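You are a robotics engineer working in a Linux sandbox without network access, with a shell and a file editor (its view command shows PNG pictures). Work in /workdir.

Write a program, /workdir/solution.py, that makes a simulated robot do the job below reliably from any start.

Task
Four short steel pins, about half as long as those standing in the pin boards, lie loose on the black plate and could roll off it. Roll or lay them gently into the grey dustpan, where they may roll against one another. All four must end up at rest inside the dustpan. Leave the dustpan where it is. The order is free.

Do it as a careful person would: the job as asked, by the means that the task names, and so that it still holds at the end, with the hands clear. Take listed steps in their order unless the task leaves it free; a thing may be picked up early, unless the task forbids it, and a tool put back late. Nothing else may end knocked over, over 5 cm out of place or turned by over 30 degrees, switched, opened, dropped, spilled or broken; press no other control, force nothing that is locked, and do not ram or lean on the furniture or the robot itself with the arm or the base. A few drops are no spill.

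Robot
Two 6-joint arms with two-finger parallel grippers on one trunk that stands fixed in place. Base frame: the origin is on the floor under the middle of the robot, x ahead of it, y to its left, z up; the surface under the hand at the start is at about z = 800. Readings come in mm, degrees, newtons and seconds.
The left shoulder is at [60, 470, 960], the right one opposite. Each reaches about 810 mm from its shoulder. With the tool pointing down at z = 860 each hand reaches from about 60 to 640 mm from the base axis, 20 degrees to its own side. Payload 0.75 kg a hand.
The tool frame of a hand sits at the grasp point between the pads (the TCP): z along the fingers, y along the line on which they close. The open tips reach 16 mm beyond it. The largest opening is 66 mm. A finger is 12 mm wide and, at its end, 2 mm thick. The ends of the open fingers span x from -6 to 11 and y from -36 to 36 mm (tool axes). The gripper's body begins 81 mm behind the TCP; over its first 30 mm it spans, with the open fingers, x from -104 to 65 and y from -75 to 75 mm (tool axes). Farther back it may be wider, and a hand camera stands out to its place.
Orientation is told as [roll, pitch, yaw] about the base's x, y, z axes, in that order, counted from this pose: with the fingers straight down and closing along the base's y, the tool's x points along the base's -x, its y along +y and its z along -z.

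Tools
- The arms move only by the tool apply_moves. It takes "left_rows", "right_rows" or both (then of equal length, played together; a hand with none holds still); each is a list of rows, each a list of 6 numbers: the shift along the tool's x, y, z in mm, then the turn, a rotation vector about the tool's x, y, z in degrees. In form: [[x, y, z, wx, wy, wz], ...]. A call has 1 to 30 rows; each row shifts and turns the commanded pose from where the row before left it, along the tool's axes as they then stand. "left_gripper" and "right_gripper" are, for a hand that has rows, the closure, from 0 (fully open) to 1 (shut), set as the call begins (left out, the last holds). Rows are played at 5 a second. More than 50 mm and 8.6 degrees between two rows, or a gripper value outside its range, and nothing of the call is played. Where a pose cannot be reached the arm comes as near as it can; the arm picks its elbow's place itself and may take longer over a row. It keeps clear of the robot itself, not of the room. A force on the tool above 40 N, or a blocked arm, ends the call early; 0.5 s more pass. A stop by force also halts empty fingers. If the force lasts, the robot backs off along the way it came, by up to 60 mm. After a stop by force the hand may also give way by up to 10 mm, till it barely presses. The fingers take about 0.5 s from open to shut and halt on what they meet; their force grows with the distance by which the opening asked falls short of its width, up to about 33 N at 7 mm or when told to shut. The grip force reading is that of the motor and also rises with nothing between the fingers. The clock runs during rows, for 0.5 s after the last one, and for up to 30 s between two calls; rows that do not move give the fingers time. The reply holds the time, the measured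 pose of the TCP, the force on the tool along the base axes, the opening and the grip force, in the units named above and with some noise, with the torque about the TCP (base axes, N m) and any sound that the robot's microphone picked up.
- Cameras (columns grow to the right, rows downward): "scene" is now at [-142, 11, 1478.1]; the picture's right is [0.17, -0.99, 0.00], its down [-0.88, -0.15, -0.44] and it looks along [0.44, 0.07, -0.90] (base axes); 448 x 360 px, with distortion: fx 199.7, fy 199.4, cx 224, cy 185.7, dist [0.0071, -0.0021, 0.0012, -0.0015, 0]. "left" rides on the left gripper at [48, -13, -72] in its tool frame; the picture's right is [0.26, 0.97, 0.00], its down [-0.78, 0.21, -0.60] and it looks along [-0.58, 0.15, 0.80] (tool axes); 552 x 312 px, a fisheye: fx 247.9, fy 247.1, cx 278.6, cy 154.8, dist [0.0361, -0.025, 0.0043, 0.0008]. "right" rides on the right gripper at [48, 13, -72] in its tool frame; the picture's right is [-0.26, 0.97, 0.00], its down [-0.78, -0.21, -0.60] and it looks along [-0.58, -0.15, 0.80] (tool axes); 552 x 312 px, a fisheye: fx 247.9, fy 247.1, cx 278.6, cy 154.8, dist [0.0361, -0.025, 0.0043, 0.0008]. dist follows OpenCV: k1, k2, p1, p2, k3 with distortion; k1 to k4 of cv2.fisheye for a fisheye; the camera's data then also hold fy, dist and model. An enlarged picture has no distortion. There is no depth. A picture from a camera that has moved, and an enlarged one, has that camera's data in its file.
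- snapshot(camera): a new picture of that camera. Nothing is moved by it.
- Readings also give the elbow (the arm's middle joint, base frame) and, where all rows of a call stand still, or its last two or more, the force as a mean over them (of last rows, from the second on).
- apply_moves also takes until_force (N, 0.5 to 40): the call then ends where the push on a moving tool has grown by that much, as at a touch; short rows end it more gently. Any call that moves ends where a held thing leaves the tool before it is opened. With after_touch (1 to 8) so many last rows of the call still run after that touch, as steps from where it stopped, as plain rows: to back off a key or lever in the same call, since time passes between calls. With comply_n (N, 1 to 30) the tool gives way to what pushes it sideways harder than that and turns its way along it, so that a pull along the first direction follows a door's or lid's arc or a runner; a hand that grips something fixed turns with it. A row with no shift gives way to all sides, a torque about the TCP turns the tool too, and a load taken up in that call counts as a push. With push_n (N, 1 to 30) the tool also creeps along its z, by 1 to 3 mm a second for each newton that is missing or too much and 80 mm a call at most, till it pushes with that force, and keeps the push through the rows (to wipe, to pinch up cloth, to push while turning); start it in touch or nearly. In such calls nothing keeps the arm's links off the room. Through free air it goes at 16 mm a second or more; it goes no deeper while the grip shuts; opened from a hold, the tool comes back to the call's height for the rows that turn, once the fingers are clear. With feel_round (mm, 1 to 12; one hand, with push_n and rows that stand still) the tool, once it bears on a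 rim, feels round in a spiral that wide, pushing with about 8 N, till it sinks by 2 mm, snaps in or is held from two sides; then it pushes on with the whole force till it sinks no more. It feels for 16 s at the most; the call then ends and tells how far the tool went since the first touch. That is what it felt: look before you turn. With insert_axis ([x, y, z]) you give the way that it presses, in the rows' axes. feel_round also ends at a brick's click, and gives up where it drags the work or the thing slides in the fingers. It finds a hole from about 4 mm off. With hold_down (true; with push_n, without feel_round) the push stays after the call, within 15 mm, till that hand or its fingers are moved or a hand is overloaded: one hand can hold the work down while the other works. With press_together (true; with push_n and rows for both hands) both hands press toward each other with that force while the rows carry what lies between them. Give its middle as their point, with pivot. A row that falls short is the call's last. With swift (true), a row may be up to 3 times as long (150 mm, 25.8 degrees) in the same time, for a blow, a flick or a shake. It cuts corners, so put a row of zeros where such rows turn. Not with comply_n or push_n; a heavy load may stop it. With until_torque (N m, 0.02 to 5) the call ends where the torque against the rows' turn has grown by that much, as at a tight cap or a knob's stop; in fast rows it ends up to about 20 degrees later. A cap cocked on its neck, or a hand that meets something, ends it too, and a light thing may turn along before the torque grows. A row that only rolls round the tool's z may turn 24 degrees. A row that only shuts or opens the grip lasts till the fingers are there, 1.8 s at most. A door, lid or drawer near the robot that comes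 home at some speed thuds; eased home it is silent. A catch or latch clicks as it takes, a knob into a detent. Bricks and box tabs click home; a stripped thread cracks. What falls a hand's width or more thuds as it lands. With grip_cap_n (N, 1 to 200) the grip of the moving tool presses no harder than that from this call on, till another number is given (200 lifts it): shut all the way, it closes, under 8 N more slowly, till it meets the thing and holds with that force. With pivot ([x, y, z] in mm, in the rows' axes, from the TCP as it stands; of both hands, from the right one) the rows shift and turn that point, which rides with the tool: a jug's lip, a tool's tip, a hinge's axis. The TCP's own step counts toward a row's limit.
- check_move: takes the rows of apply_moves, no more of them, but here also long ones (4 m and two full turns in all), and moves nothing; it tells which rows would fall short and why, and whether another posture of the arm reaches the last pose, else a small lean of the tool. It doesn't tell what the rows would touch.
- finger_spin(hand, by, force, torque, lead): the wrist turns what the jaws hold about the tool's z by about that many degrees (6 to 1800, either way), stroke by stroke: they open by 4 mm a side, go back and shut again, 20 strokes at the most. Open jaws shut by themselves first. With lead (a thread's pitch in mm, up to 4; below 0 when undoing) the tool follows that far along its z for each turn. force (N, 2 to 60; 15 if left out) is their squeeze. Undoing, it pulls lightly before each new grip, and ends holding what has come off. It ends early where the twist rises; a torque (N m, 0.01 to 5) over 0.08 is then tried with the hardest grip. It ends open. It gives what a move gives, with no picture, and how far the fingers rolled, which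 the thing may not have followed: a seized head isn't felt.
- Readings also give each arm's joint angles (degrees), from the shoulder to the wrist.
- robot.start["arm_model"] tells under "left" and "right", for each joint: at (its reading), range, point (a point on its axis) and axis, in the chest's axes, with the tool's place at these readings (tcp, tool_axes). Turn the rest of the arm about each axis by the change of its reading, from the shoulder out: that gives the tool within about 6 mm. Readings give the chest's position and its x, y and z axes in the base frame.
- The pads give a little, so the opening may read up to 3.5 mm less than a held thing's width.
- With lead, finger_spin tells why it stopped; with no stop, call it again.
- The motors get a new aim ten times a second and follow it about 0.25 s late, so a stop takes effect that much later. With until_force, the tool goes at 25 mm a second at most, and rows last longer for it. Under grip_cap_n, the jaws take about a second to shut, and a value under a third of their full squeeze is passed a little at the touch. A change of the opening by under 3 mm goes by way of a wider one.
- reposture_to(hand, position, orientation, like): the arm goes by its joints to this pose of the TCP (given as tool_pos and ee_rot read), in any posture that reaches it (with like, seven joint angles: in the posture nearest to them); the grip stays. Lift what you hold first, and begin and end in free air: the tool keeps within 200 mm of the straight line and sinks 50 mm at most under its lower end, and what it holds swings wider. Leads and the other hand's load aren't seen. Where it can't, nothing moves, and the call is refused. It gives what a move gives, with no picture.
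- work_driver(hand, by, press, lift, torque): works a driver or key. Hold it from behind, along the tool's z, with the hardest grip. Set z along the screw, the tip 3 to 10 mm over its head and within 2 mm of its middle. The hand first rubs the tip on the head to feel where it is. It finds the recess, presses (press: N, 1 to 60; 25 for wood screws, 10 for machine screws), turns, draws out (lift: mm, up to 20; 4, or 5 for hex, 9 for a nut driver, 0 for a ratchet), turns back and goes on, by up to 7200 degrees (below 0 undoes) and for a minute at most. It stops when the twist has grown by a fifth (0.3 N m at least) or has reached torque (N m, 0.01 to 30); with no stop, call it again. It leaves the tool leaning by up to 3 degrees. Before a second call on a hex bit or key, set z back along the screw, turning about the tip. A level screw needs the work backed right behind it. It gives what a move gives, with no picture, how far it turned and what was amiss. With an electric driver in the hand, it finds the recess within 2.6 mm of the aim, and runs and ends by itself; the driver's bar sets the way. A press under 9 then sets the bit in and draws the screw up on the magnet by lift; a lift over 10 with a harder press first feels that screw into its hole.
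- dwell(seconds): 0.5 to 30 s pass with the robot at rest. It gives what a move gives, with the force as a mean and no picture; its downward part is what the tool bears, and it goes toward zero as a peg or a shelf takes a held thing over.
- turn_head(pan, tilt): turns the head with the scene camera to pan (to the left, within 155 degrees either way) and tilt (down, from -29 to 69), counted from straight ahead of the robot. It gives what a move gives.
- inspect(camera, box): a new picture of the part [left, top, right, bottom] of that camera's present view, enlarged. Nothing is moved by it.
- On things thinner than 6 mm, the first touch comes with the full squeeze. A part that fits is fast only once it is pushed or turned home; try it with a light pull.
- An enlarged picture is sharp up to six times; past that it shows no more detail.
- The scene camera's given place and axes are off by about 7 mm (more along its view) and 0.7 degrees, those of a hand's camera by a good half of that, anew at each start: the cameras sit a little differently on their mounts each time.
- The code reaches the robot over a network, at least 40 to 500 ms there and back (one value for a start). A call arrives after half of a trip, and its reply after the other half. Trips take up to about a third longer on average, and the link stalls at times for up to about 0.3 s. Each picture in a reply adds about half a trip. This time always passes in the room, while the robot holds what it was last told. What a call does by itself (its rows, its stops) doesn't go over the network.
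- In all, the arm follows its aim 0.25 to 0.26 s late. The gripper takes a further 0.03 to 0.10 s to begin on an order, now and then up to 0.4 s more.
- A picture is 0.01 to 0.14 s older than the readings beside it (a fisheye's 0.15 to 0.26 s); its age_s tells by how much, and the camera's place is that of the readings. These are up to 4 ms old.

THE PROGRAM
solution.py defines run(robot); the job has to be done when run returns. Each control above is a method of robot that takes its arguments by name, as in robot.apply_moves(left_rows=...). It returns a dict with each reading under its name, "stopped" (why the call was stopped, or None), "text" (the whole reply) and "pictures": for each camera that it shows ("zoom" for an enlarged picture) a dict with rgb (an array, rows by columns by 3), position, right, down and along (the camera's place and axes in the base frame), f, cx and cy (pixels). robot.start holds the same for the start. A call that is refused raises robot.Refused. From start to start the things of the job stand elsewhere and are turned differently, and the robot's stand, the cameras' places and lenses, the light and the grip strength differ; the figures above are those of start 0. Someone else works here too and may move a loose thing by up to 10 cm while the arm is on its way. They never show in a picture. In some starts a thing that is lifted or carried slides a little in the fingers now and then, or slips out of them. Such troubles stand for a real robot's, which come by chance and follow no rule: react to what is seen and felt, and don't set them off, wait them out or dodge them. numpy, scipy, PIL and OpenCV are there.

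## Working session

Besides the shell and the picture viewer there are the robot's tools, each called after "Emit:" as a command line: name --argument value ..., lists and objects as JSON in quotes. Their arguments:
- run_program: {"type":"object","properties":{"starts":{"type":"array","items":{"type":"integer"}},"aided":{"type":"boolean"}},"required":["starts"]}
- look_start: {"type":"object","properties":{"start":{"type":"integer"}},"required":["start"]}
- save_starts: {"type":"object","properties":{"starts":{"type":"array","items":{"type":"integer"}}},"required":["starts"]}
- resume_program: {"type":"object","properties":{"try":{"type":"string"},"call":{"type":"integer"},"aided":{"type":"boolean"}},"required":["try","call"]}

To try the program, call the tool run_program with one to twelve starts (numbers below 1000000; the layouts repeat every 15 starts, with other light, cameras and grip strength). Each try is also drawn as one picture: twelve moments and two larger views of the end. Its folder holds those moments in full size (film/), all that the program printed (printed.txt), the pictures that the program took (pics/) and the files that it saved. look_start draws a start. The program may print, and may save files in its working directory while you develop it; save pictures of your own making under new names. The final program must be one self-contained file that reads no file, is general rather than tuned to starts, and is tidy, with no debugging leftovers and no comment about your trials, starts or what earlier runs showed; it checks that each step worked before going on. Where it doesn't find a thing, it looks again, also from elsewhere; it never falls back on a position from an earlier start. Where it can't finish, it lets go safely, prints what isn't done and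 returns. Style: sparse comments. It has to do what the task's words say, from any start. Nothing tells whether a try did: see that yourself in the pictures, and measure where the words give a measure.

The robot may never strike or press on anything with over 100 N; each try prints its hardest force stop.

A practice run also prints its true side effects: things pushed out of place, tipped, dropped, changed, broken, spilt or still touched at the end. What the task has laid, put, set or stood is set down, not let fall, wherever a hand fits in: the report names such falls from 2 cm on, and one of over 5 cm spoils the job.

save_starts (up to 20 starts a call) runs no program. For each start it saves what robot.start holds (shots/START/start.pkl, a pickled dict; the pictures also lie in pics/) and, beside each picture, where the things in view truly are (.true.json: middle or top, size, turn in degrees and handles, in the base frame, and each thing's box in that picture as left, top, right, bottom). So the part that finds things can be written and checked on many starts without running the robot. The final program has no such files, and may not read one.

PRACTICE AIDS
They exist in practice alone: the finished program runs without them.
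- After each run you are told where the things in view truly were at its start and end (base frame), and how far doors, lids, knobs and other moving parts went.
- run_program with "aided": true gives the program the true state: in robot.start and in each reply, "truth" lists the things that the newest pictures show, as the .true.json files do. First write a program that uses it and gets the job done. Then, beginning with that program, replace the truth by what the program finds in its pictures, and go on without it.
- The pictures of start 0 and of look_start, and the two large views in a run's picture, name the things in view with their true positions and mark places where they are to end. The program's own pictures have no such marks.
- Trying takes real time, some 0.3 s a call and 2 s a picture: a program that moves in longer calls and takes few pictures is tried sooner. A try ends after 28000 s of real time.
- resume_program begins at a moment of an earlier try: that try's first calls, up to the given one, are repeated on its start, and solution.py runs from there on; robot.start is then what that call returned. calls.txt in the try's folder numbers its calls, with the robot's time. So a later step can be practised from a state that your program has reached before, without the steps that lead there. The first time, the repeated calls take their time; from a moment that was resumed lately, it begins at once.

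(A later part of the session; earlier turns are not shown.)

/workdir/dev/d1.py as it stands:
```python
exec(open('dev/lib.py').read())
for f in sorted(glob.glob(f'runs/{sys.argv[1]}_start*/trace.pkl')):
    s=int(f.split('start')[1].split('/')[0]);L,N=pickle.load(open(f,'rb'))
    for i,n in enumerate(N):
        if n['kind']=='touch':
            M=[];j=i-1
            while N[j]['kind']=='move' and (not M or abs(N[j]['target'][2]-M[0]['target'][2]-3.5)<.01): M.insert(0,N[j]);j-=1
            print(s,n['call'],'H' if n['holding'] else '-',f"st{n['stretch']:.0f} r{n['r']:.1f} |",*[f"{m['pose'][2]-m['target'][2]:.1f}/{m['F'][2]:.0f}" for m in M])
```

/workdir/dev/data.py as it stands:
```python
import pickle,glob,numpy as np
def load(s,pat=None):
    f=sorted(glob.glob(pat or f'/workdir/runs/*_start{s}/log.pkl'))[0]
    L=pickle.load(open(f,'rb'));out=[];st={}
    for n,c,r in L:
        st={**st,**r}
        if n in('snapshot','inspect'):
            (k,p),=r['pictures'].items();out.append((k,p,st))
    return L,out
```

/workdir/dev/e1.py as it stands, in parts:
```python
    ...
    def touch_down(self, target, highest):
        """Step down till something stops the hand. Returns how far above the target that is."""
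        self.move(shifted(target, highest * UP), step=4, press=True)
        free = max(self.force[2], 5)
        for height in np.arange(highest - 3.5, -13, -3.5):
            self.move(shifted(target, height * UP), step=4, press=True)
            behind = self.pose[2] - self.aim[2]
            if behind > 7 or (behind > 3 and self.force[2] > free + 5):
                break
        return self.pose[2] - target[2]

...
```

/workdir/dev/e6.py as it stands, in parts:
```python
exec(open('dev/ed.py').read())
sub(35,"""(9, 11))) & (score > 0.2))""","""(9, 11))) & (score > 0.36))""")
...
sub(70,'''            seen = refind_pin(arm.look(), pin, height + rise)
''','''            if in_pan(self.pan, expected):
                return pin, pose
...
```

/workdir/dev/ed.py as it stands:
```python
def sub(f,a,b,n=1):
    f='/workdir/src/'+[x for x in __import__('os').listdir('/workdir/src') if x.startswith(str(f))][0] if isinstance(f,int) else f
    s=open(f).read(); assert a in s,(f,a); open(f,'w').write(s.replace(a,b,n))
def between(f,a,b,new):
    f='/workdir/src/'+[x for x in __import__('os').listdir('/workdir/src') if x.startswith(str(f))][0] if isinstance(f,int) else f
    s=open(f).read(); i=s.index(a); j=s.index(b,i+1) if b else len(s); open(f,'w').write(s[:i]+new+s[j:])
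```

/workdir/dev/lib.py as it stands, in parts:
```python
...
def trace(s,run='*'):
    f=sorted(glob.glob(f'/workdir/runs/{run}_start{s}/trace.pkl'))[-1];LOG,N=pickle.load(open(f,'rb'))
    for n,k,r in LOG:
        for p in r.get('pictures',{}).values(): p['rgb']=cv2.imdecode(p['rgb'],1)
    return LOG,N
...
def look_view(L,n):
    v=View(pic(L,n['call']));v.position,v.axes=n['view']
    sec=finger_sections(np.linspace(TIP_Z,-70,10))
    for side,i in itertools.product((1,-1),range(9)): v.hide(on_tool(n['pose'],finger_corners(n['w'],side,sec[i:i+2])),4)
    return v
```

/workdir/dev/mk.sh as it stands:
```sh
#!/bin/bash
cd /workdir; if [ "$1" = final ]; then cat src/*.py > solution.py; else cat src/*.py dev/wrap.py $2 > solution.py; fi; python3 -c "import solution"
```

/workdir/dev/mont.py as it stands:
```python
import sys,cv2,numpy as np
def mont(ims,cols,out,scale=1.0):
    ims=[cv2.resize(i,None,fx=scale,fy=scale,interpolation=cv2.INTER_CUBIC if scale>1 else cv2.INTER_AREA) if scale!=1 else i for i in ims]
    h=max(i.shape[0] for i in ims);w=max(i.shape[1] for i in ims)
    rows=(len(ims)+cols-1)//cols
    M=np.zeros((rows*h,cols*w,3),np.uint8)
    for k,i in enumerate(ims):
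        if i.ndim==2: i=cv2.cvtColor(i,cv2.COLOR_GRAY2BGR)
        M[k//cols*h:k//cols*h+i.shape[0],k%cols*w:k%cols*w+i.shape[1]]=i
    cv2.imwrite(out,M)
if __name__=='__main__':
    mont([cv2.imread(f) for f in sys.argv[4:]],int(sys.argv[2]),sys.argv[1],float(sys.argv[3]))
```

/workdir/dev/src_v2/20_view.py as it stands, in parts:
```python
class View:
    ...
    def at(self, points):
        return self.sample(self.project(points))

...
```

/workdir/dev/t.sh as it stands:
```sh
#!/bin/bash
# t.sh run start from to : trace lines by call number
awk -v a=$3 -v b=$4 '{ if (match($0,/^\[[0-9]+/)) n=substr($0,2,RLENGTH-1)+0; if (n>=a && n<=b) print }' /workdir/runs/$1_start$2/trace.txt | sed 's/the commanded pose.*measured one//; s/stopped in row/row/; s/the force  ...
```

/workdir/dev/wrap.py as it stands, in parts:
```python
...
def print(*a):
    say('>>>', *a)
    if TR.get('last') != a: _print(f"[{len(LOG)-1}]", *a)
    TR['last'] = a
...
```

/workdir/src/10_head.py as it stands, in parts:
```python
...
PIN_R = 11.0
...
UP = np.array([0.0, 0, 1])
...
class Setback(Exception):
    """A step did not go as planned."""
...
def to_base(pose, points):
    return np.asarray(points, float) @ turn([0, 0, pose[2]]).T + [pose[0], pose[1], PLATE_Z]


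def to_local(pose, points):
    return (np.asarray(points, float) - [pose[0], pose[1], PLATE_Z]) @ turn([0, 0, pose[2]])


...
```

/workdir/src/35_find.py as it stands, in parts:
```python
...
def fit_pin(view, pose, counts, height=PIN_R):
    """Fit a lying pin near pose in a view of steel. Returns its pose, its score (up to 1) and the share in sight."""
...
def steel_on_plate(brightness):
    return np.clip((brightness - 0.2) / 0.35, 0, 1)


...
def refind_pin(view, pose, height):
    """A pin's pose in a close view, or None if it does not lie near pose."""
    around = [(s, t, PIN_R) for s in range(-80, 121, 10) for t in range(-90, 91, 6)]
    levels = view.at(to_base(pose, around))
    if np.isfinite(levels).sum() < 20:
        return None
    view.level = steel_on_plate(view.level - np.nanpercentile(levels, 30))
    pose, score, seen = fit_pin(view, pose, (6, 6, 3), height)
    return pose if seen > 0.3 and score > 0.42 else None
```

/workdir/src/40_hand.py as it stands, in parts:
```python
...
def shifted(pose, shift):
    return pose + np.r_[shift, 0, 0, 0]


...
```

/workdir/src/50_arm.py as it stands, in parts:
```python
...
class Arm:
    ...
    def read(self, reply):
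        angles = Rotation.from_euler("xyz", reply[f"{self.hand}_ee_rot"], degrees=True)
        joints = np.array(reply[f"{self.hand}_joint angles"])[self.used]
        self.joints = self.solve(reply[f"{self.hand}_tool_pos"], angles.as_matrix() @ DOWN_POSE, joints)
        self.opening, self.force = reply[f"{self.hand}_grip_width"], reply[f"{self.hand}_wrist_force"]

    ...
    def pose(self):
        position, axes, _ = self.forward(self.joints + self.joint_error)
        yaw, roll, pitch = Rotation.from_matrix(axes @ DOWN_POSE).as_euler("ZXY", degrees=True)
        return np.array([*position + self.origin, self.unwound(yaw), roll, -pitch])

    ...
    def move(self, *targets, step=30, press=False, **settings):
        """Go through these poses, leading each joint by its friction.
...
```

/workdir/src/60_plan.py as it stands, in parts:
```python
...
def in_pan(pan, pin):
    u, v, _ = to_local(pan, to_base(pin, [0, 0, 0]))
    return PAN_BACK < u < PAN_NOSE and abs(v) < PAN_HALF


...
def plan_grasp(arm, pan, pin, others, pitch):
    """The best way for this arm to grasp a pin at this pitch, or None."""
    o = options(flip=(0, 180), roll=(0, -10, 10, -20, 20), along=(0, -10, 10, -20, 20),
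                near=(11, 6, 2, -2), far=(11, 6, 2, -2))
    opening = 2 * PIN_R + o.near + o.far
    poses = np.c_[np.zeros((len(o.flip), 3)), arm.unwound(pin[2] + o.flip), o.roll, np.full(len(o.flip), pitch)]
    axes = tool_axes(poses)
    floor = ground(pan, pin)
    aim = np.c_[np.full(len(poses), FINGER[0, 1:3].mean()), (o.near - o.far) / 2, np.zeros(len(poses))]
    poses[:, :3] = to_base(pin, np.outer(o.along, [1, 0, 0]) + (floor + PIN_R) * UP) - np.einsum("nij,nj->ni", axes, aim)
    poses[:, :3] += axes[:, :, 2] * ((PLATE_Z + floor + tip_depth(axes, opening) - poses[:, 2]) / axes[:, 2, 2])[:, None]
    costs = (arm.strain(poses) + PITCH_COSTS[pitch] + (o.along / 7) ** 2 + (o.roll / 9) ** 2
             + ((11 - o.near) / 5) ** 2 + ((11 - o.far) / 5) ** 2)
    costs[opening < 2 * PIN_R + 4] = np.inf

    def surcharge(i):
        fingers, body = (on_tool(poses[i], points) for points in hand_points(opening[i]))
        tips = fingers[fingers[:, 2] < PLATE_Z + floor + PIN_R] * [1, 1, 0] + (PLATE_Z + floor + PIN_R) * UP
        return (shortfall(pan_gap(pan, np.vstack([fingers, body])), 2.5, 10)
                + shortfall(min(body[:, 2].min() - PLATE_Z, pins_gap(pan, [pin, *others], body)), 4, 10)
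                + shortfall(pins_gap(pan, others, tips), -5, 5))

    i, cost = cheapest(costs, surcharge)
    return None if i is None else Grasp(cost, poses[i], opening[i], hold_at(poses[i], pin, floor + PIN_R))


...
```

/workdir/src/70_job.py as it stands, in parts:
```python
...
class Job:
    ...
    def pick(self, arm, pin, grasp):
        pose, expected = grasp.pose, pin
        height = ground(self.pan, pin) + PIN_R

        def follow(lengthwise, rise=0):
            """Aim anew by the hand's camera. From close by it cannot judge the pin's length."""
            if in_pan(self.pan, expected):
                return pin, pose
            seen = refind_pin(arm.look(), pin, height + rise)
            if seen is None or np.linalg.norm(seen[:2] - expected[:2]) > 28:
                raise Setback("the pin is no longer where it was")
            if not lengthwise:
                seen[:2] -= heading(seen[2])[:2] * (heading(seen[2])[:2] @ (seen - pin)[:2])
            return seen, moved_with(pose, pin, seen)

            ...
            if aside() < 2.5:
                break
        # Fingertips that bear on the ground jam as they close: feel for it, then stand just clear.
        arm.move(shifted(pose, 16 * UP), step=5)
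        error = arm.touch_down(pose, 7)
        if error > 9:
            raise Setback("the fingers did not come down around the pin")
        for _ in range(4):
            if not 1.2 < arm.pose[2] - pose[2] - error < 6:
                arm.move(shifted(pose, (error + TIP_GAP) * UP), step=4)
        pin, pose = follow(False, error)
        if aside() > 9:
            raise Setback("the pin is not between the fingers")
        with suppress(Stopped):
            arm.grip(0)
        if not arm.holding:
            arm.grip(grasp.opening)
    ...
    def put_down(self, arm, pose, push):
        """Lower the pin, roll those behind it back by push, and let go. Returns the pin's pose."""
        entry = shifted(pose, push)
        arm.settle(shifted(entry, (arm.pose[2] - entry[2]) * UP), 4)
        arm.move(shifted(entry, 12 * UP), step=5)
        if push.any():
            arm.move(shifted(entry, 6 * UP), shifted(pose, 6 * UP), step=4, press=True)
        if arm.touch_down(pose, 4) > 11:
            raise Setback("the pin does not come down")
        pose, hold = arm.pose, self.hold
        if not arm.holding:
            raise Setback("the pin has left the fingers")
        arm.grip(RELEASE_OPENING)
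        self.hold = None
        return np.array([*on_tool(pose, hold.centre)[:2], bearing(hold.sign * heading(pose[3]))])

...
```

```bash
cd /workdir; dev/t.sh 014 10 28 37 170; dev/t.sh 014 10 90 99 190
```

```text
[28 43s] move l [390.3 252.8 828.4 -1. 10. 33. ] err [-0.4 0.6 -0.5 0.1 0.2 0.2] F7 Fz6 w44.2 
[29 44s] move l [390.3 252.8 824.9 -1. 10. 33. ] err [-0.2 0.9 -0.5 0.3 0.2 0.2] F6 Fz6 w44.2 
[30 45s] move l [390.3 252.8 821.4 -1. 10. 33. ] err [0.3 0.6 0.6 0.3 0.2 0.2] F8 Fz8 w44.1 
[31 46s] move l [390.3 252.8 817.9 -1. 10. 33. ] err [0.5 0.1 3.7 0.3 0. 0.6] F17 Fz17 w42.8 
[31 46s] touch 0.2
[32 47s] move l [390.3 252.8 824.6 -1. 10. 33. ] err [ 0.1 1.7 -0.9 0.1 -0. 0.1] F12 Fz-9 w43.8 
[33 47s] refind [398. 254.5 -1. ] exp [394. 254.6 -1. ]
[34 49s] grip 0 21.0 pan[ 533. -38. -105.] (406,253,11 a-1) (405,-250,11) (406,330,11) (405,-330,11)
[34 49s] PICKED [ 3.7 -0. 12.5] pan[ 533. -38. -105.] (406,253,11 a-1) (405,-250,11) (406,330,11) (405,-330,11)
[35 50s] move l [390.3 254.9 843.3 -0.8 10.1 33.1] err [-1.3 0.3 -1.6 -0.3 0. -0.5] F9 Fz-8 w0.0 
[36 51s] STOP row 1 (left hand): the held thing left the tool; [389.4 254.5 842.2 -1.2 10.1 32.6] F [-0.8, -1.7, 0.4] st332 pan[ 533. -38. -105.] (404,254,11 a-1) (405,-2
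[36 51s] >>> Looking again: row 1 (left hand): the held thing left the tool; .
[37 53s] move l [345.2 243.3 910. -1.2 10.1 32.6] err [-0.4 1.4 2.7 0.1 -0.2 0.3] F10 Fz-10 w0.0 
[90 131s] refind [404. 336. 4.8] exp [395. 335.6 5. ]
[91 133s] grip 0 21.1 pan[ 533. -38. -105.] in(-1,13,15) (405,-250,11) (407,335,11 a4) (405,-330,11)
[91 133s] PICKED [ 2.3 -0. 16.8] pan[ 533. -38. -105.] in(-1,13,15) (405,-250,11) (407,335,11 a4) (405,-330,11)
[92 135s] move l [388.2 331.3 845.8 4.8 19.9 32.5] err [-0.6 0.8 -1.8 -0.3 -0. -0.4] F12 Fz-12 w21.1 
[94 144s] move l [516.9 -56.6 870.6 -15.6 -24. 32.5] err [-2.1 1.9 -8.2 0.5 1. -1.2] F35 Fz-1 w20.9 
[94 144s] CARRIED believed [28.4 -2.8 48.1] pan[ 533. -38. -105.] in(-1,13,15) (405,-250,11) in(29,6,45 a0 t85) (405,-330,11)
[95 146s] move l [516.9 -56.6 841.2 -15.6 -24. 32.5] err [ 0.7 -0.6 2. -0.1 -0.1 0.4] F9 Fz4 w20.9 
[96 149s] move l [525. -27.7 835.2 -15.6 -24. 32.5] err [-1.3 -3.9 6.4 -0.4 -0.4 0.7] F27 Fz-4 w20.9 
[97 150s] move l [525. -27.7 833.2 -15.6 -24. 32.5] err [-1. -3.5 7.7 -0.7 -0.4 0.9] F7 Fz5 w21.0 
[98 151s] move l [525. -27.7 829.7 -15.6 -24. 32.5] err [-0.5 -4.3 10.9 -0.7 -0.7 1.1] F13 Fz7 w21.0 
[98 151s] touch 11.4
[98 151s] >>> Looking again: the pin does not come down.
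[99 154s] move l [524.5 -32. 871.5 -16.2 -24.7 33.6] err [-2.8 -1.4 -3.9 0.2 0.2 -0.5] F12 Fz-11 w21.1 
```

```bash
cd /workdir; cat > dev/e7.py <<'E'
exec(open('dev/ed.py').read())
sub(50,'''        for height in np.arange(highest - 3.5, -13, -3.5):
            self.move(shifted(target, height * UP), step=4, press=True)
            behind = self.pose[2] - self.aim[2]
            if behind > 7 or (behind > 3 and self.force[2] > free + 5):
''','''        for height in range(highest - 3, -15, -3):
            self.move(shifted(target, height * UP), step=4, press=True)
            if self.pose[2] - self.aim[2] > 6.5 or self.force[2] > free + 5:
''')
sub(70,"arm.touch_down(pose, 4) > 11","arm.touch_down(pose, 4) > 17")
sub(70,"if not 1.2 < arm.pose[2] - pose[2] - error < 6:","if not 1 < arm.pose[2] - pose[2] - error < 5:")
sub(60,"+ (o.roll / 9) ** 2\n","+ (opening * o.roll / 210) ** 2\n")
sub(35,"fit_pin(view, pose, (6, 6, 3), height)","fit_pin(view, pose, (26, 6, 3), height)")
E
python3 dev/e7.py; cat > dev/d2.py <<'E'
exec(open('dev/lib.py').read())
import re
R=[]
for f in sorted(glob.glob(f'runs/{sys.argv[1]}_start*/trace.pkl')):
    run,s=f[5:8],int(f.split('start')[1].split('/')[0]);L,N=trace(s,run)
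    ex={int(m[1]):np.array(m[2].split(),float) for m in re.finditer(r'\[(\d+) \d+s\] +refind .* exp \[(.*)\]',open(f[:-3]+'txt').read())}
    for n in N:
        if n['kind']=='look' and n['call'] in ex:
            e=ex[n['call']];T=np.array([t['centre'] for t in n['truth'] if t['name'].startswith('short')]).reshape(-1,3)
            d=np.linalg.norm(T[:,:2]-to_base(e,[6.5,0,0])[:2],axis=1).min() if len(T) else 999
            v=look_view(L,n);lv=v.at(to_base(e,[(s_,t,PIN_R) for s_ in range(-80,121,10) for t in range(-90,91,6)]));v.level=steel_on_plate(v.level-np.nanpercentile(lv,30))
            p,sc,se=fit_pin(v,e,(26,6,3),PIN_R);m=to_local(e,[*p[:2],0])[:2]
            R.append((d,sc,se,*m,n['pose'][2]))
            if d>25 or sc<.55 or se<.4 or np.linalg.norm(m)>16: print(run,s,n['call'],f"z{n['pose'][2]:.0f} p{n['pose'][5]:.0f} true off {d:.0f} sc{sc:.2f} seen{se:.2f}",m)
R=np.array(R);G=R[R[:,0]<25];print(len(G),np.percentile(G[:,1],[0,5,50])*100,np.percentile(G[:,2],[0,5,50])*100)
E
python3 dev/d2.py '01[234]'
```

```text
012 0 23 z822 p33 true off 3 sc0.54 seen0.86 [ 7.5 -0.7]
012 0 41 z852 p33 true off 62 sc0.08 seen1.00 [73.5 -4.9]
012 0 50 z849 p33 true off 8 sc0.78 seen0.81 [16.5 -1.5]
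012 0 53 z822 p33 true off 7 sc0.55 seen0.82 [ 2.  -1.9]
013 0 24 z824 p33 true off 1 sc0.54 seen0.82 [ 3.  -0.7]
013 10 27 z824 p34 true off 8 sc0.59 seen0.91 [19.5 -0. ]
013 10 45 z852 p33 true off 104 sc0.11 seen1.00 [107.   -4.9]
013 10 59 z823 p33 true off 8 sc0.56 seen0.93 [20.5  0. ]
013 10 94 z823 p33 true off 10 sc0.54 seen0.91 [19.  0.]
013 2 44 z851 p18 true off 102 sc0.13 seen0.17 [-106.5    6.8]
013 4 24 z825 p32 true off 7 sc0.64 seen0.88 [19.   0.4]
013 4 46 z826 p33 true off 8 sc0.57 seen0.93 [27.5  0.4]
013 8 66 z825 p34 true off 5 sc0.55 seen0.91 [24.   0.4]
013 8 143 z825 p33 true off 6 sc0.57 seen0.91 [22.5  0.4]
013 8 173 z824 p33 true off 7 sc0.54 seen0.92 [25.5  0.4]
014 0 32 z824 p33 true off 7 sc0.52 seen0.83 [2.5 0.8]
014 10 33 z824 p33 true off 7 sc0.53 seen0.86 [ 4. -0.]
014 10 45 z854 p33 true off 72 sc0.10 seen0.19 [-108.     2.3]
014 10 90 z826 p32 true off 8 sc0.52 seen0.89 [11.5 -0.4]
014 11 24 z854 p33 true off 76 sc0.07 seen0.65 [-15.5   7.5]
014 11 59 z905 p33 true off 2 sc0.54 seen0.52 [-7.5  0.4]
014 11 68 z827 p33 true off 6 sc0.51 seen0.87 [8.  0.4]
014 4 32 z824 p33 true off 7 sc0.64 seen0.88 [18.   0.4]
014 4 61 z825 p33 true off 7 sc0.57 seen0.89 [20.   0.7]
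014 4 84 z849 p10 true off 76 sc0.76 seen0.99 [87.  -6.8]
014 4 86 z849 p10 true off 82 sc0.74 seen1.00 [87.5  2.2]
014 4 95 z821 p11 true off 82 sc0.60 seen1.00 [89.5  1.1]
014 4 189 z826 p26 true off 10 sc0.50 seen0.76 [-4.   3.4]
193 [49.7 54.6 78.7] [46.4 55.6 73.5]
```

```bash
cd /workdir; cat > dev/e8.py <<'E'
exec(open('dev/ed.py').read())
sub(35,'''    pose, score, seen = fit_pin(view, pose, (26, 6, 3), height)
    return pose if seen > 0.3 and score > 0.42 else None''','''    found, score, seen = fit_pin(view, pose, (26, 6, 3), height)
    along, across, _ = np.abs(to_local(pose, to_base(found, [0, 0, 0])))
    return found if seen > 0.3 and score > 0.35 and along < 38 and across < 22 else None''')
sub(70,"        pose, expected = grasp.pose, pin\n","        pose = grasp.pose\n")
sub(70,"if in_pan(self.pan, expected):","if in_pan(self.pan, pin):")
sub(70,"if seen is None or np.linalg.norm(seen[:2] - expected[:2]) > 28:","if seen is None:")
E
python3 dev/e8.py; sed -i 's/-3.5)<.01/-3)<.01/' dev/d1.py; dev/mk.sh
```

```text
(no output)
```

Emit:
run_program --starts '[1,3,5,6,7,9]' --aided true

```text
start 1: the program ran to its end; ended at 228 s after 152 calls; force stops 0; side effects: none; picture: runs/015_start1/film.png
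truly, at the start (base frame, mm): short locating pin middle [356.0, 300.0, 811.0], turned -90.0 degrees; dustpan top [420.0, -5.0, 805.0], turned 167.0 degrees; short locating pin middle [355.0, -200.0, 811.0], turned -90.0 degrees; short locating pin middle [356.0, 380.0, 811.0], turned -90.0 degrees; short locating pin middle [355.0, -280.0, 811.0], turned -90.0 degrees; dustpan middle [457.0, -13.0, 832.0], turned 167.0 degrees
truly, at the end (base frame, mm): short locating pin middle [438.0, -12.0, 815.0], turned 165.0 degrees; dustpan top [418.0, -4.0, 805.0], turned 167.0 degrees; short locating pin middle [484.0, -18.0, 814.0], turned 166.0 degrees; short locating pin middle [394.0, 1.0, 815.0], turned 167.0 degrees; short locating pin middle [460.0, -12.0, 814.0], turned -15.0 degrees
[53] Looking again: the pin is no longer where it was.
[152] All four pins lie in the dustpan.
[152] END pan[418.  -4. 167.] in(-21,3,15 a-2) in(-67,-1,14 a-1) in(25,1,15) in(-43,-2,14 a-2) maxF 26

start 3: the program ran to its end; ended at 316 s after 202 calls; force stops 0; side effects: none; picture: runs/015_start3/film.png
truly, at the start (base frame, mm): short locating pin middle [406.0, 250.0, 811.0], turned -90.0 degrees; dustpan top [575.0, -26.0, 805.0], turned -82.0 degrees; short locating pin middle [405.0, -250.0, 811.0], turned -90.0 degrees; short locating pin middle [406.0, 330.0, 811.0], turned -90.0 degrees; short locating pin middle [405.0, -330.0, 811.0], turned -90.0 degrees; dustpan middle [570.0, 11.0, 832.0], turned -82.0 degrees
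truly, at the end (base frame, mm): short locating pin middle [584.0, -42.0, 815.0], turned 98.0 degrees; dustpan top [576.0, -29.0, 805.0], turned -82.0 degrees; short locating pin middle [554.0, 26.0, 814.0], turned -80.0 degrees; short locating pin middle [590.0, -73.0, 815.0], turned -82.0 degrees; short locating pin middle [560.0, -10.0, 815.0], turned 100.0 degrees
[202] All four pins lie in the dustpan.
[202] END pan[576. -29. -82.] in(14,6,15) in(-58,-14,14 a2) in(46,8,15) in(-21,-13,15 a2) maxF 27

start 5: the program ran to its end; ended at 276 s after 154 calls; force stops 0; side effects: none; picture: runs/015_start5/film.png
truly, at the start (base frame, mm): short locating pin middle [406.0, 300.0, 811.0], turned -90.0 degrees; dustpan top [469.0, 3.0, 805.0], turned -144.0 degrees; short locating pin middle [406.0, -200.0, 811.0], turned -90.0 degrees; short locating pin middle [406.0, 380.0, 811.0], turned -90.0 degrees; short locating pin middle [406.0, -280.0, 811.0], turned -90.0 degrees; dustpan middle [500.0, 25.0, 832.0], turned -144.0 degrees
truly, at the end (base frame, mm): short locating pin middle [514.0, 43.0, 814.0], turned 36.0 degrees; dustpan top [463.0, -2.0, 805.0], turned -144.0 degrees; short locating pin middle [472.0, 11.0, 815.0], turned -143.0 degrees; short locating pin middle [495.0, 29.0, 814.0], turned 36.0 degrees; short locating pin middle [429.0, -25.0, 815.0], turned 36.0 degrees
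[85] Looking again: the pin is no longer where it was.
[154] All four pins lie in the dustpan.
[154] END pan[ 463.   -2. -144.] in(-68,-6,14) in(-15,-5,15 a1) in(-44,-6,14) in(41,-1,15) maxF 26

start 6: the program ran to its end; ended at 314 s after 187 calls; force stops 0; side effects: none; picture: runs/015_start6/film.png
truly, at the start (base frame, mm): short locating pin middle [406.0, 300.0, 811.0], turned -90.0 degrees; dustpan top [480.0, 86.0, 805.0], turned 162.0 degrees; short locating pin middle [406.0, -200.0, 811.0], turned -90.0 degrees; short locating pin middle [406.0, 380.0, 811.0], turned -90.0 degrees; short locating pin middle [406.0, -280.0, 811.0], turned -90.0 degrees; dustpan middle [516.0, 74.0, 832.0], turned 162.0 degrees
truly, at the end (base frame, mm): short locating pin middle [498.0, 76.0, 814.0], turned 163.0 degrees; dustpan top [477.0, 87.0, 805.0], turned 162.0 degrees; short locating pin middle [528.0, 65.0, 814.0], turned -18.0 degrees; short locating pin middle [434.0, 99.0, 815.0], turned 162.0 degrees; short locating pin middle [474.0, 79.0, 815.0], turned -19.0 degrees
[35] Looking again: stopped in row 9 (right hand): the held thing left the tool; the commanded pose is now the measured one.
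[151] Looking again: stopped in row 9 (left hand): the held thing left the tool; the commanded pose is now the measured one.
[187] All four pins lie in the dustpan.
[187] END pan[477.  87. 162.] in(-23,4,14 a1) in(-55,5,14) in(45,2,15) in(0,9,15 a-1) maxF 25

start 7: the program ran to its end; ended at 339 s after 205 calls; force stops 0; side effects: none; picture: runs/015_start7/film.png
truly, at the start (base frame, mm): short locating pin middle [356.0, 250.0, 811.0], turned -90.0 degrees; dustpan top [556.0, 57.0, 805.0], turned 87.0 degrees; short locating pin middle [355.0, -250.0, 811.0], turned -90.0 degrees; short locating pin middle [356.0, 330.0, 811.0], turned -90.0 degrees; short locating pin middle [355.0, -330.0, 811.0], turned -90.0 degrees; dustpan middle [554.0, 19.0, 832.0], turned 87.0 degrees
truly, at the end (base frame, mm): short locating pin middle [546.0, -7.0, 814.0], turned 86.0 degrees; dustpan top [556.0, 61.0, 805.0], turned 87.0 degrees; short locating pin middle [557.0, 52.0, 815.0], turned -95.0 degrees; short locating pin middle [546.0, 23.0, 814.0], turned 83.0 degrees; short locating pin middle [560.0, 98.0, 815.0], turned -94.0 degrees
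[205] All four pins lie in the dustpan.
[205] END pan[556.  61.  87.] in(-68,6,14 a-1) in(-9,-1,15 a-2) in(-38,8,14 a-4) in(37,-2,15 a-1) maxF 31

start 9: the program ran to its end; ended at 229 s after 145 calls; force stops 0; side effects: none; picture: runs/015_start9/film.png
truly, at the start (base frame, mm): short locating pin middle [356.0, 250.0, 811.0], turned -90.0 degrees; dustpan top [458.0, 66.0, 805.0], turned 171.0 degrees; short locating pin middle [356.0, -250.0, 811.0], turned -90.0 degrees; short locating pin middle [356.0, 330.0, 811.0], turned -90.0 degrees; short locating pin middle [356.0, -330.0, 811.0], turned -90.0 degrees; dustpan middle [495.0, 60.0, 832.0], turned 171.0 degrees
truly, at the end (base frame, mm): short locating pin middle [469.0, 60.0, 815.0], turned -10.0 degrees; dustpan top [455.0, 67.0, 805.0], turned 171.0 degrees; short locating pin middle [522.0, 52.0, 814.0], turned 170.0 degrees; short locating pin middle [408.0, 70.0, 815.0], turned 170.0 degrees; short locating pin middle [498.0, 51.0, 814.0], turned -10.0 degrees
[145] All four pins lie in the dustpan.
[145] END pan[455.  67. 171.] in(-15,5,15 a-1) in(-69,4,14 a-1) in(47,4,15 a-1) in(-45,9,14 a-1) maxF 28
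```

```bash
cd /workdir; dev/t.sh 015 5 30 46 190 | sed 's/ (4[0-9,-]*)//g'; dev/t.sh 015 5 62 76 190| sed 's/ (4[0-9,-]*)//g';  grep "truth pan" runs/015_start5/trace.txt | cut -c1-120
```

```text
[30 55s] move l [394.2 303.4 820.7 -0.8 0. 18. ] err [-2.2 -0.3 -3. -0.1 0.3 -0.3] F11 Fz-11 w43.7 
[31 56s] move l [394.2 303.4 820.7 -0.8 0. 18. ] err [ 0.6 -0.2 -0.6 -0.1 0.1 -0. ] F11 Fz-11 w43.7 
[32 56s] refind [396. 303.4 -0.8] exp [393.5 303.5 -0.8]
[33 58s] grip 0 21.2 pan[ 469. 3. -144.]
[33 58s] PICKED [4.8 0. 8.8] pan[ 469. 3. -144.]
[34 60s] move l [395.4 303.2 840.8 -0.9 -0.1 17.9] err [-1.3 0.6 -3.3 0.2 -0. -0.2] F13 Fz-13 w21.2 
[36 70s] move l [484. 35.1 845.8 -54.1 12. 17.9] err [ 1.7 0.8 3.4 0.1 0.3 -0.3] F5 Fz2 w21.2 
[36 70s] CARRIED believed [-31.9 -13.7 39.6] pan[ 469. 3. -144.] in(-34,-9,40 a1)
[37 72s] move l [484. 35.1 839.1 -54.1 12. 17.9] err [ 0.1 0.3 1.7 -0. 0.3 -0. ] F6 Fz5 w21.2 
[38 74s] move l [484. 35.1 831.1 -54.1 12. 17.9] err [-1.3 0.5 -1.4 0.1 0. 0.1] F4 Fz3 w21.2 pan[ 469. 3. -144.] in(-31,-10,21 a1)
[39 75s] move l [484. 35.1 828.1 -54.1 12. 17.9] err [-1.1 0.1 0.1 0.2 -0.1 0.2] F5 Fz4 w21.2 pan[ 469. 3. -144.] in(-31,-10,19 a1)
[40 76s] move l [484. 35.1 825.1 -54.1 12. 17.9] err [-1.3 0. -0.3 0.1 -0.1 0.1] F5 Fz4 w21.2 pan[ 469. 3. -144.] in(-31,-10,15 a1)
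[41 77s] move l [484. 35.1 822.1 -54.1 12. 17.9] err [-0.8 -0.5 1.5 0.1 -0.1 0.4] F9 Fz6 w21.2 pan[ 469. 3. -144.] in(-30,-9,14 a1)
[42 78s] move l [484. 35.1 819.1 -54.1 12. 17.9] err [-0.3 -1. 4.4 0.3 -0.1 0.7] F8 Fz8 w21.2 pan[ 469. 3. -144.] in(-31,-8,14 a1)
[43 80s] move l [484. 35.1 816.1 -54.1 12. 17.9] err [ 0.2 -1.5 7.4 0.4 0. 1. ] F11 Fz10 w21.2 pan[ 469. 3. -144.] in(-30,-8,14 a1)
[43 80s] touch -3.6
[44 82s] grip 29.0 28.6 pan[ 468. 1. -144.] in(-36,-9,14 a1)
[45 84s] move l [480.9 30.5 853.1 -53.6 12.1 19. ] err [-1.2 -1.1 -2.1 0.3 -0.2 0.2] F10 Fz-7 w29.0 
[46 86s] move l [457.2 38.9 910. -53.4 11.9 19.2] err [ 0.1 0.9 0.9 -0.2 0.3 0. ] F24 Fz-4 w29.0 
[62 110s] grip 0 21.0 pan[ 468. 1. -144.] in(-36,-9,14 a1) (405,379,11 a-1)
[62 110s] PICKED [3.8 0. 8. ] pan[ 468. 1. -144.] in(-36,-9,14 a1) (405,379,11 a-1)
[63 112s] move l [394.1 380.7 839.7 -1.5 -0. 17.8] err [ 0.2 1.3 -2.3 0.3 0.3 -0.6] F14 Fz-14 w21.0 
[65 123s] move l [459.2 17.4 865.2 -54. 6. 17.8] err [4.7 2.5 1.9 0.9 0.7 0.3] F23 Fz-2 w21.0 
[65 123s] CARRIED believed [ -6.2 -13.2 58.4] pan[ 468. 1. -144.] in(-36,-9,14 a1) in(-7,-10,59 a2)
[66 124s] move l [459.2 17.4 867.1 -54. 6. 17.8] err [-0.8 -2.4 0.7 -0.2 0.4 0.1] F13 Fz0 w21.0 
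[67 126s] move l [459.2 17.4 837.7 -54. 6. 17.8] err [-1.3 3.2 -2.4 -0. -0.1 -0.7] F24 Fz0 w21.0 
[68 129s] move l [470.8 25.9 831.7 -54. 6. 17.8] err [-0.8 -2.3 3. -0.2 -0. 0.6] F24 Fz0 w21.0 pan[ 468. 1. -144.] in(-37,-9,14) in(-14,-9,27 a1 t91)
[69 130s] move l [470.8 25.9 829.7 -54. 6. 17.8] err [-0.3 -1.8 3.9 -0.3 -0. 0.5] F13 Fz4 w21.0 pan[ 468. 1. -144.] in(-39,-9,14 a-1) in(-15,-9,25 a1 t91)
[70 131s] move l [470.8 25.9 826.7 -54. 6. 17.8] err [-0.2 -1.4 1.8 -0.1 -0.1 0.5] F18 Fz2 w21.0 pan[ 468. 1. -144.] in(-39,-8,14 a-1) in(-15,-9,20 a1 t91)
[71 132s] move l [470.8 25.9 823.7 -54. 6. 17.8] err [-0.2 -1.4 4.7 0.1 -0.1 0.5] F8 Fz5 w21.0 pan[ 468. 1. -144.] in(-39,-8,14 a-1) in(-14,-9,20 a1 t91)
[72 134s] move l [470.8 25.9 820.7 -54. 6. 17.8] err [ 0. -1.4 3.9 0.1 -0.1 0.5] F6 Fz6 w21.0 pan[ 468. 1. -144.] in(-41,-9,14 a-1) in(-15,-9,16 a1)
[73 135s] move l [470.8 25.9 817.7 -54. 6. 17.8] err [ 0. -1.8 5.7 0.1 -0.1 0.5] F8 Fz6 w21.0 pan[ 468. 1. -144.] in(-41,-9,14 a-1) in(-15,-9,15 a1)
[74 136s] move l [470.8 25.9 814.7 -54. 6. 17.8] err [ 1.5 -2.8 8. 0.2 -0. 1.1] F17 Fz10 w21.0 pan[ 468. 1. -144.] in(-42,-8,14 a-1) in(-15,-7,14 a1)
[74 136s] touch -3.0
[75 137s] grip 29.0 29.1 pan[ 466. 0. -144.] in(-69,-7,14) in(-17,-7,15 a1)
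[76 139s] move l [471.3 22.5 852.7 -53.6 5.9 18.9] err [ 1.8 -0.3 1.4 0.2 -0.2 0.3] F9 Fz-9 w29.1 
      truth pan[ 469.    3. -144.] (406,300,11) (406,-200,11) (406,380,11) (406,-280,11)
      truth pan[ 469.    3. -144.] (406,300,11) (406,-200,11) (406,380,11) (406,-280,11)
      truth pan[ 468.    1. -144.] in(-36,-9,14 a1) (406,-200,11) (406,380,11) (406,-280,11)
      truth pan[ 466.    0. -144.] in(-69,-7,14) (406,-200,11) in(-17,-7,15 a1) (406,-280,11)
      truth pan[ 466.    0. -144.] in(-69,-7,14) (495,-210,11) in(-17,-7,15 a1) (406,-280,11)
      truth pan[ 465.   -1. -144.] in(-62,-7,14) in(20,-5,15 a1) in(-18,-6,15 a1) (406,-280,11)
      truth pan[ 463.   -2. -144.] in(-68,-6,14) in(-15,-5,15 a1) in(-44,-6,14) in(41,-1,15)
```

View /workdir/runs/015_start6/film.png

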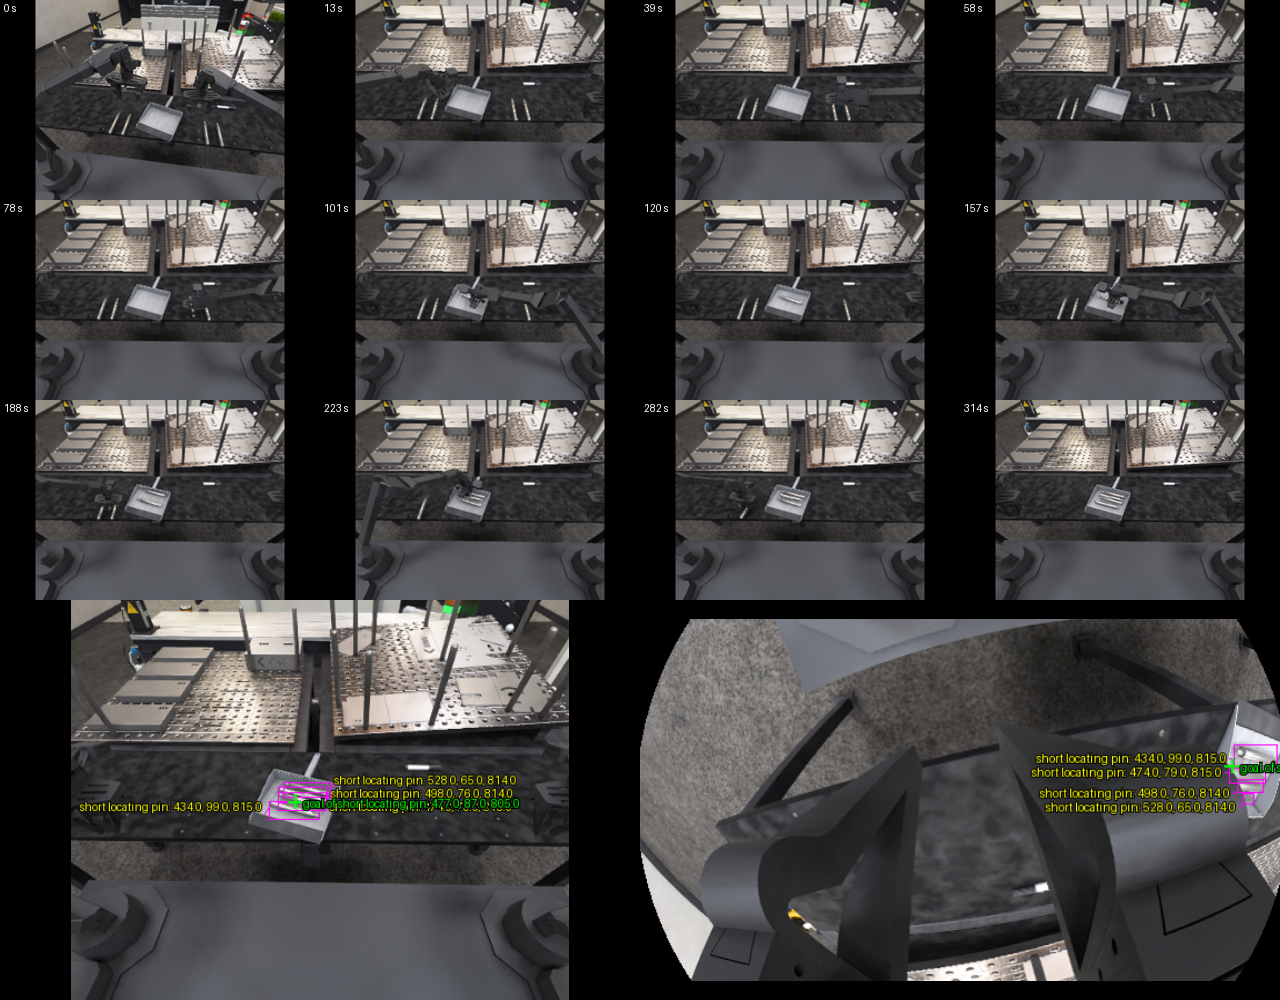

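```bash
cd /workdir; grep -B3 -A7 "STOP" runs/015_start6/trace.txt | grep -v "move\|>>>\|SURVEY" | sed 's/  */ /g; s/the commanded pose.*measured one//' | cut -c1-230; python3 dev/d1.py 015 | awk '{print $3,$5}' | sed 's/r//' | sort -k1,1 -k2,2n | awk '{a[$1]=a[$1]" "$2} END{for(k in a) print k,a[k]}'; grep -h "touch" -A4 runs/015_start*/trace.txt | grep -c "move"; grep -h PICKED runs/015_start*/trace.txt | sed 's/.*PICKED \[\([^]]*\)\].*/\1/' | awk '{printf "%s ",$3}'
```

```text
[33 54s] grip 0 21.1 pan[480. 86. 162.] (406,300,11) (405,-203,11) (406,380,11) (406,-280,11)
[33 54s] PICKED [2.2 0. 9.2] pan[480. 86. 162.] (406,300,11) (405,-203,11) (406,380,11) (406,-280,11)
[35 58s] STOP stopped in row 9 (right hand): the held thing left the tool;  [ 450.9 -162.9 839.7 7.1 0.3 33.2] F [7.1, 5.1, -2.4] st409 pan[480. 86. 162.] (406,300,11) (432,-191,11) (406,380,11) (406,-280,11)
 truth pan[480. 86. 162.] (406,300,11) (432,-191,11) (406,380,11) (406,-280,11)
[41 65s] TASK right [ 418. -191. 0.] cost47 [ 416.9 -191. 817.6 0. 0. 33. ] 44.0
--
[149 251s] grip 0 21.5 pan[477. 87. 162.] in(-23,4,14 a1) in(-55,5,14) (406,381,11) in(22,7,15 a-1)
[149 251s] PICKED [3.9 0. 8.2] pan[477. 87. 162.] in(-23,4,14 a1) in(-55,5,14) (406,381,11) in(22,7,15 a-1)
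[151 256s] STOP stopped in row 9 (left hand): the held thing left the tool;  [414.7 335.6 843.4 -34.8 0.2 0.4] F [8.2, -4.4, 0.4] st387 pan[477. 87. 162.] in(-23,4,14 a1) in(-55,5,14) (410,349,11 a-14) in(22,7,15 a-1)
 truth pan[477. 87. 162.] in(-23,4,14 a1) in(-55,5,14) (410,349,11 a-14) in(22,7,15 a-1)
[156 260s] TASK left [407.1 353.6 345. ] cost31 [409.7 352.9 816. -15. 0. 0. ] 44.0
-  -2.2 -2.1 -2.0 -1.7 -1.6 -1.5 -1.4 -1.3 -1.2 -1.1 -0.8 -0.7 -0.7 -0.7 -0.6 -0.5 -0.5 -0.5 -0.2 -0.0 -0.0 0.0 0.1 0.1 0.2 0.4 0.4 0.6 0.7 0.9
H  -7.4 -7.1 -6.4 -6.0 -6.0 -5.7 -5.5 -5.4 -5.2 -4.9 -4.5 -4.4 -4.0 -3.8 -3.8 -3.6 -3.4 -3.0 -3.0 -2.6 -2.4 -1.6 -1.6 -1.4 -0.4 0.5 0.5 0.8
134
10.2 8.5 10.3 8.4 8.5 10.3 9.3 14.6 9.8 14.1 8.8 8. 9. 9.5 9.2 9.3 14. 8.6 8.2 9.4 9.8 10. 9.3 9.8 6.7 10.2 10.1 9.2 6.6 8.8 
```

```bash
cd /workdir; cat > dev/e9.py <<'E'
exec(open('dev/ed.py').read())
sub(70,'''        if arm.touch_down(pose, 4) > 17:
            raise Setback("the pin does not come down")
''','''        error = arm.touch_down(pose, 4)
        if error > 17:
            raise Setback("the pin does not come down")
        # Fingers that still press as they open would drag the dustpan along.
        arm.move(shifted(pose, (error + 4) * UP), step=4)
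''')
E
python3 dev/e9.py; dev/mk.sh
```

```text
(no output)
```

Emit:
run_program --starts '[12,13,14,17,20,23]' --aided true

```text
start 12: the program ran to its end; ended at 274 s after 191 calls; force stops 0; side effects: none; picture: runs/016_start12/film.png
truly, at the start (base frame, mm): short locating pin middle [356.0, 200.0, 811.0], turned -90.0 degrees; dustpan top [458.0, -45.0, 805.0], turned 22.0 degrees; short locating pin middle [356.0, -300.0, 811.0], turned -90.0 degrees; short locating pin middle [356.0, 280.0, 811.0], turned -90.0 degrees; short locating pin middle [356.0, -380.0, 811.0], turned -90.0 degrees; dustpan middle [423.0, -59.0, 832.0], turned 22.0 degrees
truly, at the end (base frame, mm): short locating pin middle [439.0, -41.0, 815.0], turned -155.0 degrees; dustpan top [458.0, -45.0, 805.0], turned 22.0 degrees; short locating pin middle [391.0, -61.0, 814.0], turned -158.0 degrees; short locating pin middle [492.0, -13.0, 815.0], turned -158.0 degrees; short locating pin middle [419.0, -53.0, 814.0], turned 25.0 degrees
truly, parts that move: long blank flange turns from -100 (shut) to 100 (open) degrees: 0 at the start, 0 to 0 on the way, 0 at the end; long blank flange turns from -100 (shut) to 100 (open) degrees: -0 at the start, -0 to -0 on the way, -0 at the end
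[100] Looking again: stopped in row 14 (left hand): the held thing left the tool; the commanded pose is now the measured one.
[124] Looking again: stopped in row 1 (left hand): the held thing left the tool; the commanded pose is now the measured one.
[191] All four pins lie in the dustpan.
[191] END pan[458. -45.  22.] in(-16,11,15 a3) in(-68,10,14) in(44,17,15) in(-39,7,14 a3) maxF 32

start 13: the program ran to its end; ended at 230 s after 157 calls; force stops 0; side effects: none; picture: runs/016_start13/film.png
truly, at the start (base frame, mm): short locating pin middle [306.0, 200.0, 811.0], turned -90.0 degrees; dustpan top [346.0, -108.0, 805.0], turned 169.0 degrees; short locating pin middle [305.0, -300.0, 811.0], turned -90.0 degrees; short locating pin middle [306.0, 280.0, 811.0], turned -90.0 degrees; short locating pin middle [305.0, -380.0, 811.0], turned -90.0 degrees; dustpan middle [383.0, -115.0, 832.0], turned 169.0 degrees; locating pin middle [693.0, -247.0, 1010.0], turned -90.0 degrees
truly, at the end (base frame, mm): short locating pin middle [352.0, -113.0, 815.0], turned -10.0 degrees; dustpan top [346.0, -108.0, 805.0], turned 169.0 degrees; short locating pin middle [415.0, -115.0, 814.0], turned 169.0 degrees; short locating pin middle [317.0, -92.0, 815.0], turned 170.0 degrees; short locating pin middle [391.0, -115.0, 814.0], turned 169.0 degrees; dustpan middle [383.0, -115.0, 832.0], turned 169.0 degrees; marker pen middle [550.0, -470.0, 809.0], turned -90.0 degrees
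[54] Looking again: the pin is no longer where it was.
[157] All four pins lie in the dustpan.
[157] END pan[ 346. -108.  169.] in(-7,4,15 a1) in(-69,-6,14) in(32,-10,15 a1) in(-46,-2,14) maxF 26

start 14: the program ran to its end; ended at 227 s after 138 calls; force stops 0; side effects: none; picture: runs/016_start14/film.png
truly, at the start (base frame, mm): short locating pin middle [356.0, 250.0, 811.0], turned -90.0 degrees; dustpan top [507.0, 10.0, 805.0], turned -6.0 degrees; short locating pin middle [355.0, -250.0, 811.0], turned -90.0 degrees; short locating pin middle [356.0, 330.0, 811.0], turned -90.0 degrees; short locating pin middle [355.0, -330.0, 811.0], turned -90.0 degrees; dustpan middle [469.0, 14.0, 832.0], turned -6.0 degrees; locating pin middle [743.0, -197.0, 1010.0], turned -90.0 degrees
truly, at the end (base frame, mm): short locating pin middle [460.0, 24.0, 814.0], turned -5.0 degrees; dustpan top [507.0, 10.0, 805.0], turned -6.0 degrees; short locating pin middle [508.0, 16.0, 815.0], turned -9.0 degrees; short locating pin middle [486.0, 24.0, 815.0], turned 171.0 degrees; short locating pin middle [548.0, 14.0, 815.0], turned -7.0 degrees
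truly, parts that move: long blank flange turns from -100 (shut) to 100 (open) degrees: 0 at the start, 0 to 0 on the way, 0 at the end; long blank flange turns from -100 (shut) to 100 (open) degrees: -0 at the start, -0 to -0 on the way, -0 at the end
[138] All four pins lie in the dustpan.
[138] END pan[507.  10.  -6.] in(-48,9,14 a1) in(0,6,15 a-3) in(-22,12,15 a-3) in(40,8,15 a-1) maxF 32

start 17: the program ran to its end; ended at 303 s after 196 calls; force stops 0; side effects: none; picture: runs/016_start17/film.png
truly, at the start (base frame, mm): short locating pin middle [356.0, 200.0, 811.0], turned -90.0 degrees; dustpan top [551.0, -114.0, 805.0], turned 1.0 degrees; short locating pin middle [356.0, -300.0, 811.0], turned -90.0 degrees; short locating pin middle [356.0, 280.0, 811.0], turned -90.0 degrees; short locating pin middle [356.0, -380.0, 811.0], turned -90.0 degrees; dustpan middle [513.0, -115.0, 832.0], turned 1.0 degrees; locating pin middle [743.0, -247.0, 1010.0], turned -90.0 degrees; marker pen middle [600.0, -470.0, 809.0], turned -90.0 degrees
truly, at the end (base frame, mm): short locating pin middle [552.0, -109.0, 815.0], turned 1.0 degrees; dustpan top [551.0, -114.0, 805.0], turned 1.0 degrees; short locating pin middle [501.0, -114.0, 814.0], turned -179.0 degrees; short locating pin middle [595.0, -110.0, 815.0], turned 1.0 degrees; short locating pin middle [524.0, -112.0, 815.0], turned -179.0 degrees
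truly, parts that move: long blank flange turns from -100 (shut) to 100 (open) degrees: 0 at the start, 0 to 0 on the way, 0 at the end; long blank flange turns from -100 (shut) to 100 (open) degrees: -0 at the start, -0 to -0 on the way, -0 at the end
[196] All four pins lie in the dustpan.
[196] END pan[ 551. -114.    1.] in(1,5,15) in(-50,1,14) in(44,3,15) in(-27,2,15) maxF 29

start 20: the program ran to its end; ended at 223 s after 148 calls; force stops 0; side effects: none; picture: runs/016_start20/film.png
truly, at the start (base frame, mm): short locating pin middle [406.0, 300.0, 811.0], turned -90.0 degrees; dustpan top [469.0, 3.0, 805.0], turned -144.0 degrees; short locating pin middle [406.0, -200.0, 811.0], turned -90.0 degrees; short locating pin middle [406.0, 380.0, 811.0], turned -90.0 degrees; short locating pin middle [406.0, -280.0, 811.0], turned -90.0 degrees; dustpan middle [500.0, 25.0, 832.0], turned -144.0 degrees
truly, at the end (base frame, mm): short locating pin middle [518.0, 51.0, 814.0], turned 36.0 degrees; dustpan top [469.0, 2.0, 805.0], turned -144.0 degrees; short locating pin middle [471.0, 9.0, 815.0], turned -143.0 degrees; short locating pin middle [485.0, 29.0, 815.0], turned -143.0 degrees; short locating pin middle [432.0, -26.0, 815.0], turned 36.0 degrees
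[148] All four pins lie in the dustpan.
[148] END pan[ 469.    2. -144.] in(-68,-11,14) in(-6,-4,15 a1) in(-29,-12,15 a1) in(46,1,15) maxF 30

start 23: the program ran to its end; ended at 349 s after 221 calls; force stops 0; side effects: none; picture: runs/016_start23/film.png
truly, at the start (base frame, mm): short locating pin middle [356.0, 250.0, 811.0], turned -90.0 degrees; dustpan top [536.0, 17.0, 805.0], turned -27.0 degrees; short locating pin middle [355.0, -250.0, 811.0], turned -90.0 degrees; short locating pin middle [356.0, 330.0, 811.0], turned -90.0 degrees; short locating pin middle [355.0, -330.0, 811.0], turned -90.0 degrees; dustpan middle [503.0, 34.0, 832.0], turned -27.0 degrees; locating pin middle [743.0, -197.0, 1010.0], turned -90.0 degrees
truly, at the end (base frame, mm): short locating pin middle [510.0, 42.0, 814.0], turned 144.0 degrees; dustpan top [536.0, 17.0, 805.0], turned -27.0 degrees; short locating pin middle [535.0, 25.0, 815.0], turned -30.0 degrees; short locating pin middle [574.0, -16.0, 815.0], turned 153.0 degrees; short locating pin middle [549.0, 5.0, 815.0], turned -30.0 degrees
truly, parts that move: long blank flange turns from -100 (shut) to 100 (open) degrees: 0 at the start, 0 to 0 on the way, 0 at the end; long blank flange turns from -100 (shut) to 100 (open) degrees: -0 at the start, -0 to -0 on the way, -0 at the end
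[36] Looking again: stopped in row 1 (left hand): the held thing left the tool; the commanded pose is now the measured one.
[221] All four pins lie in the dustpan.
[221] END pan[536.  17. -27.] in(-35,10,14 a-9) in(-5,7,15 a-3) in(49,-12,15) in(17,-5,15 a-3) maxF 30
```

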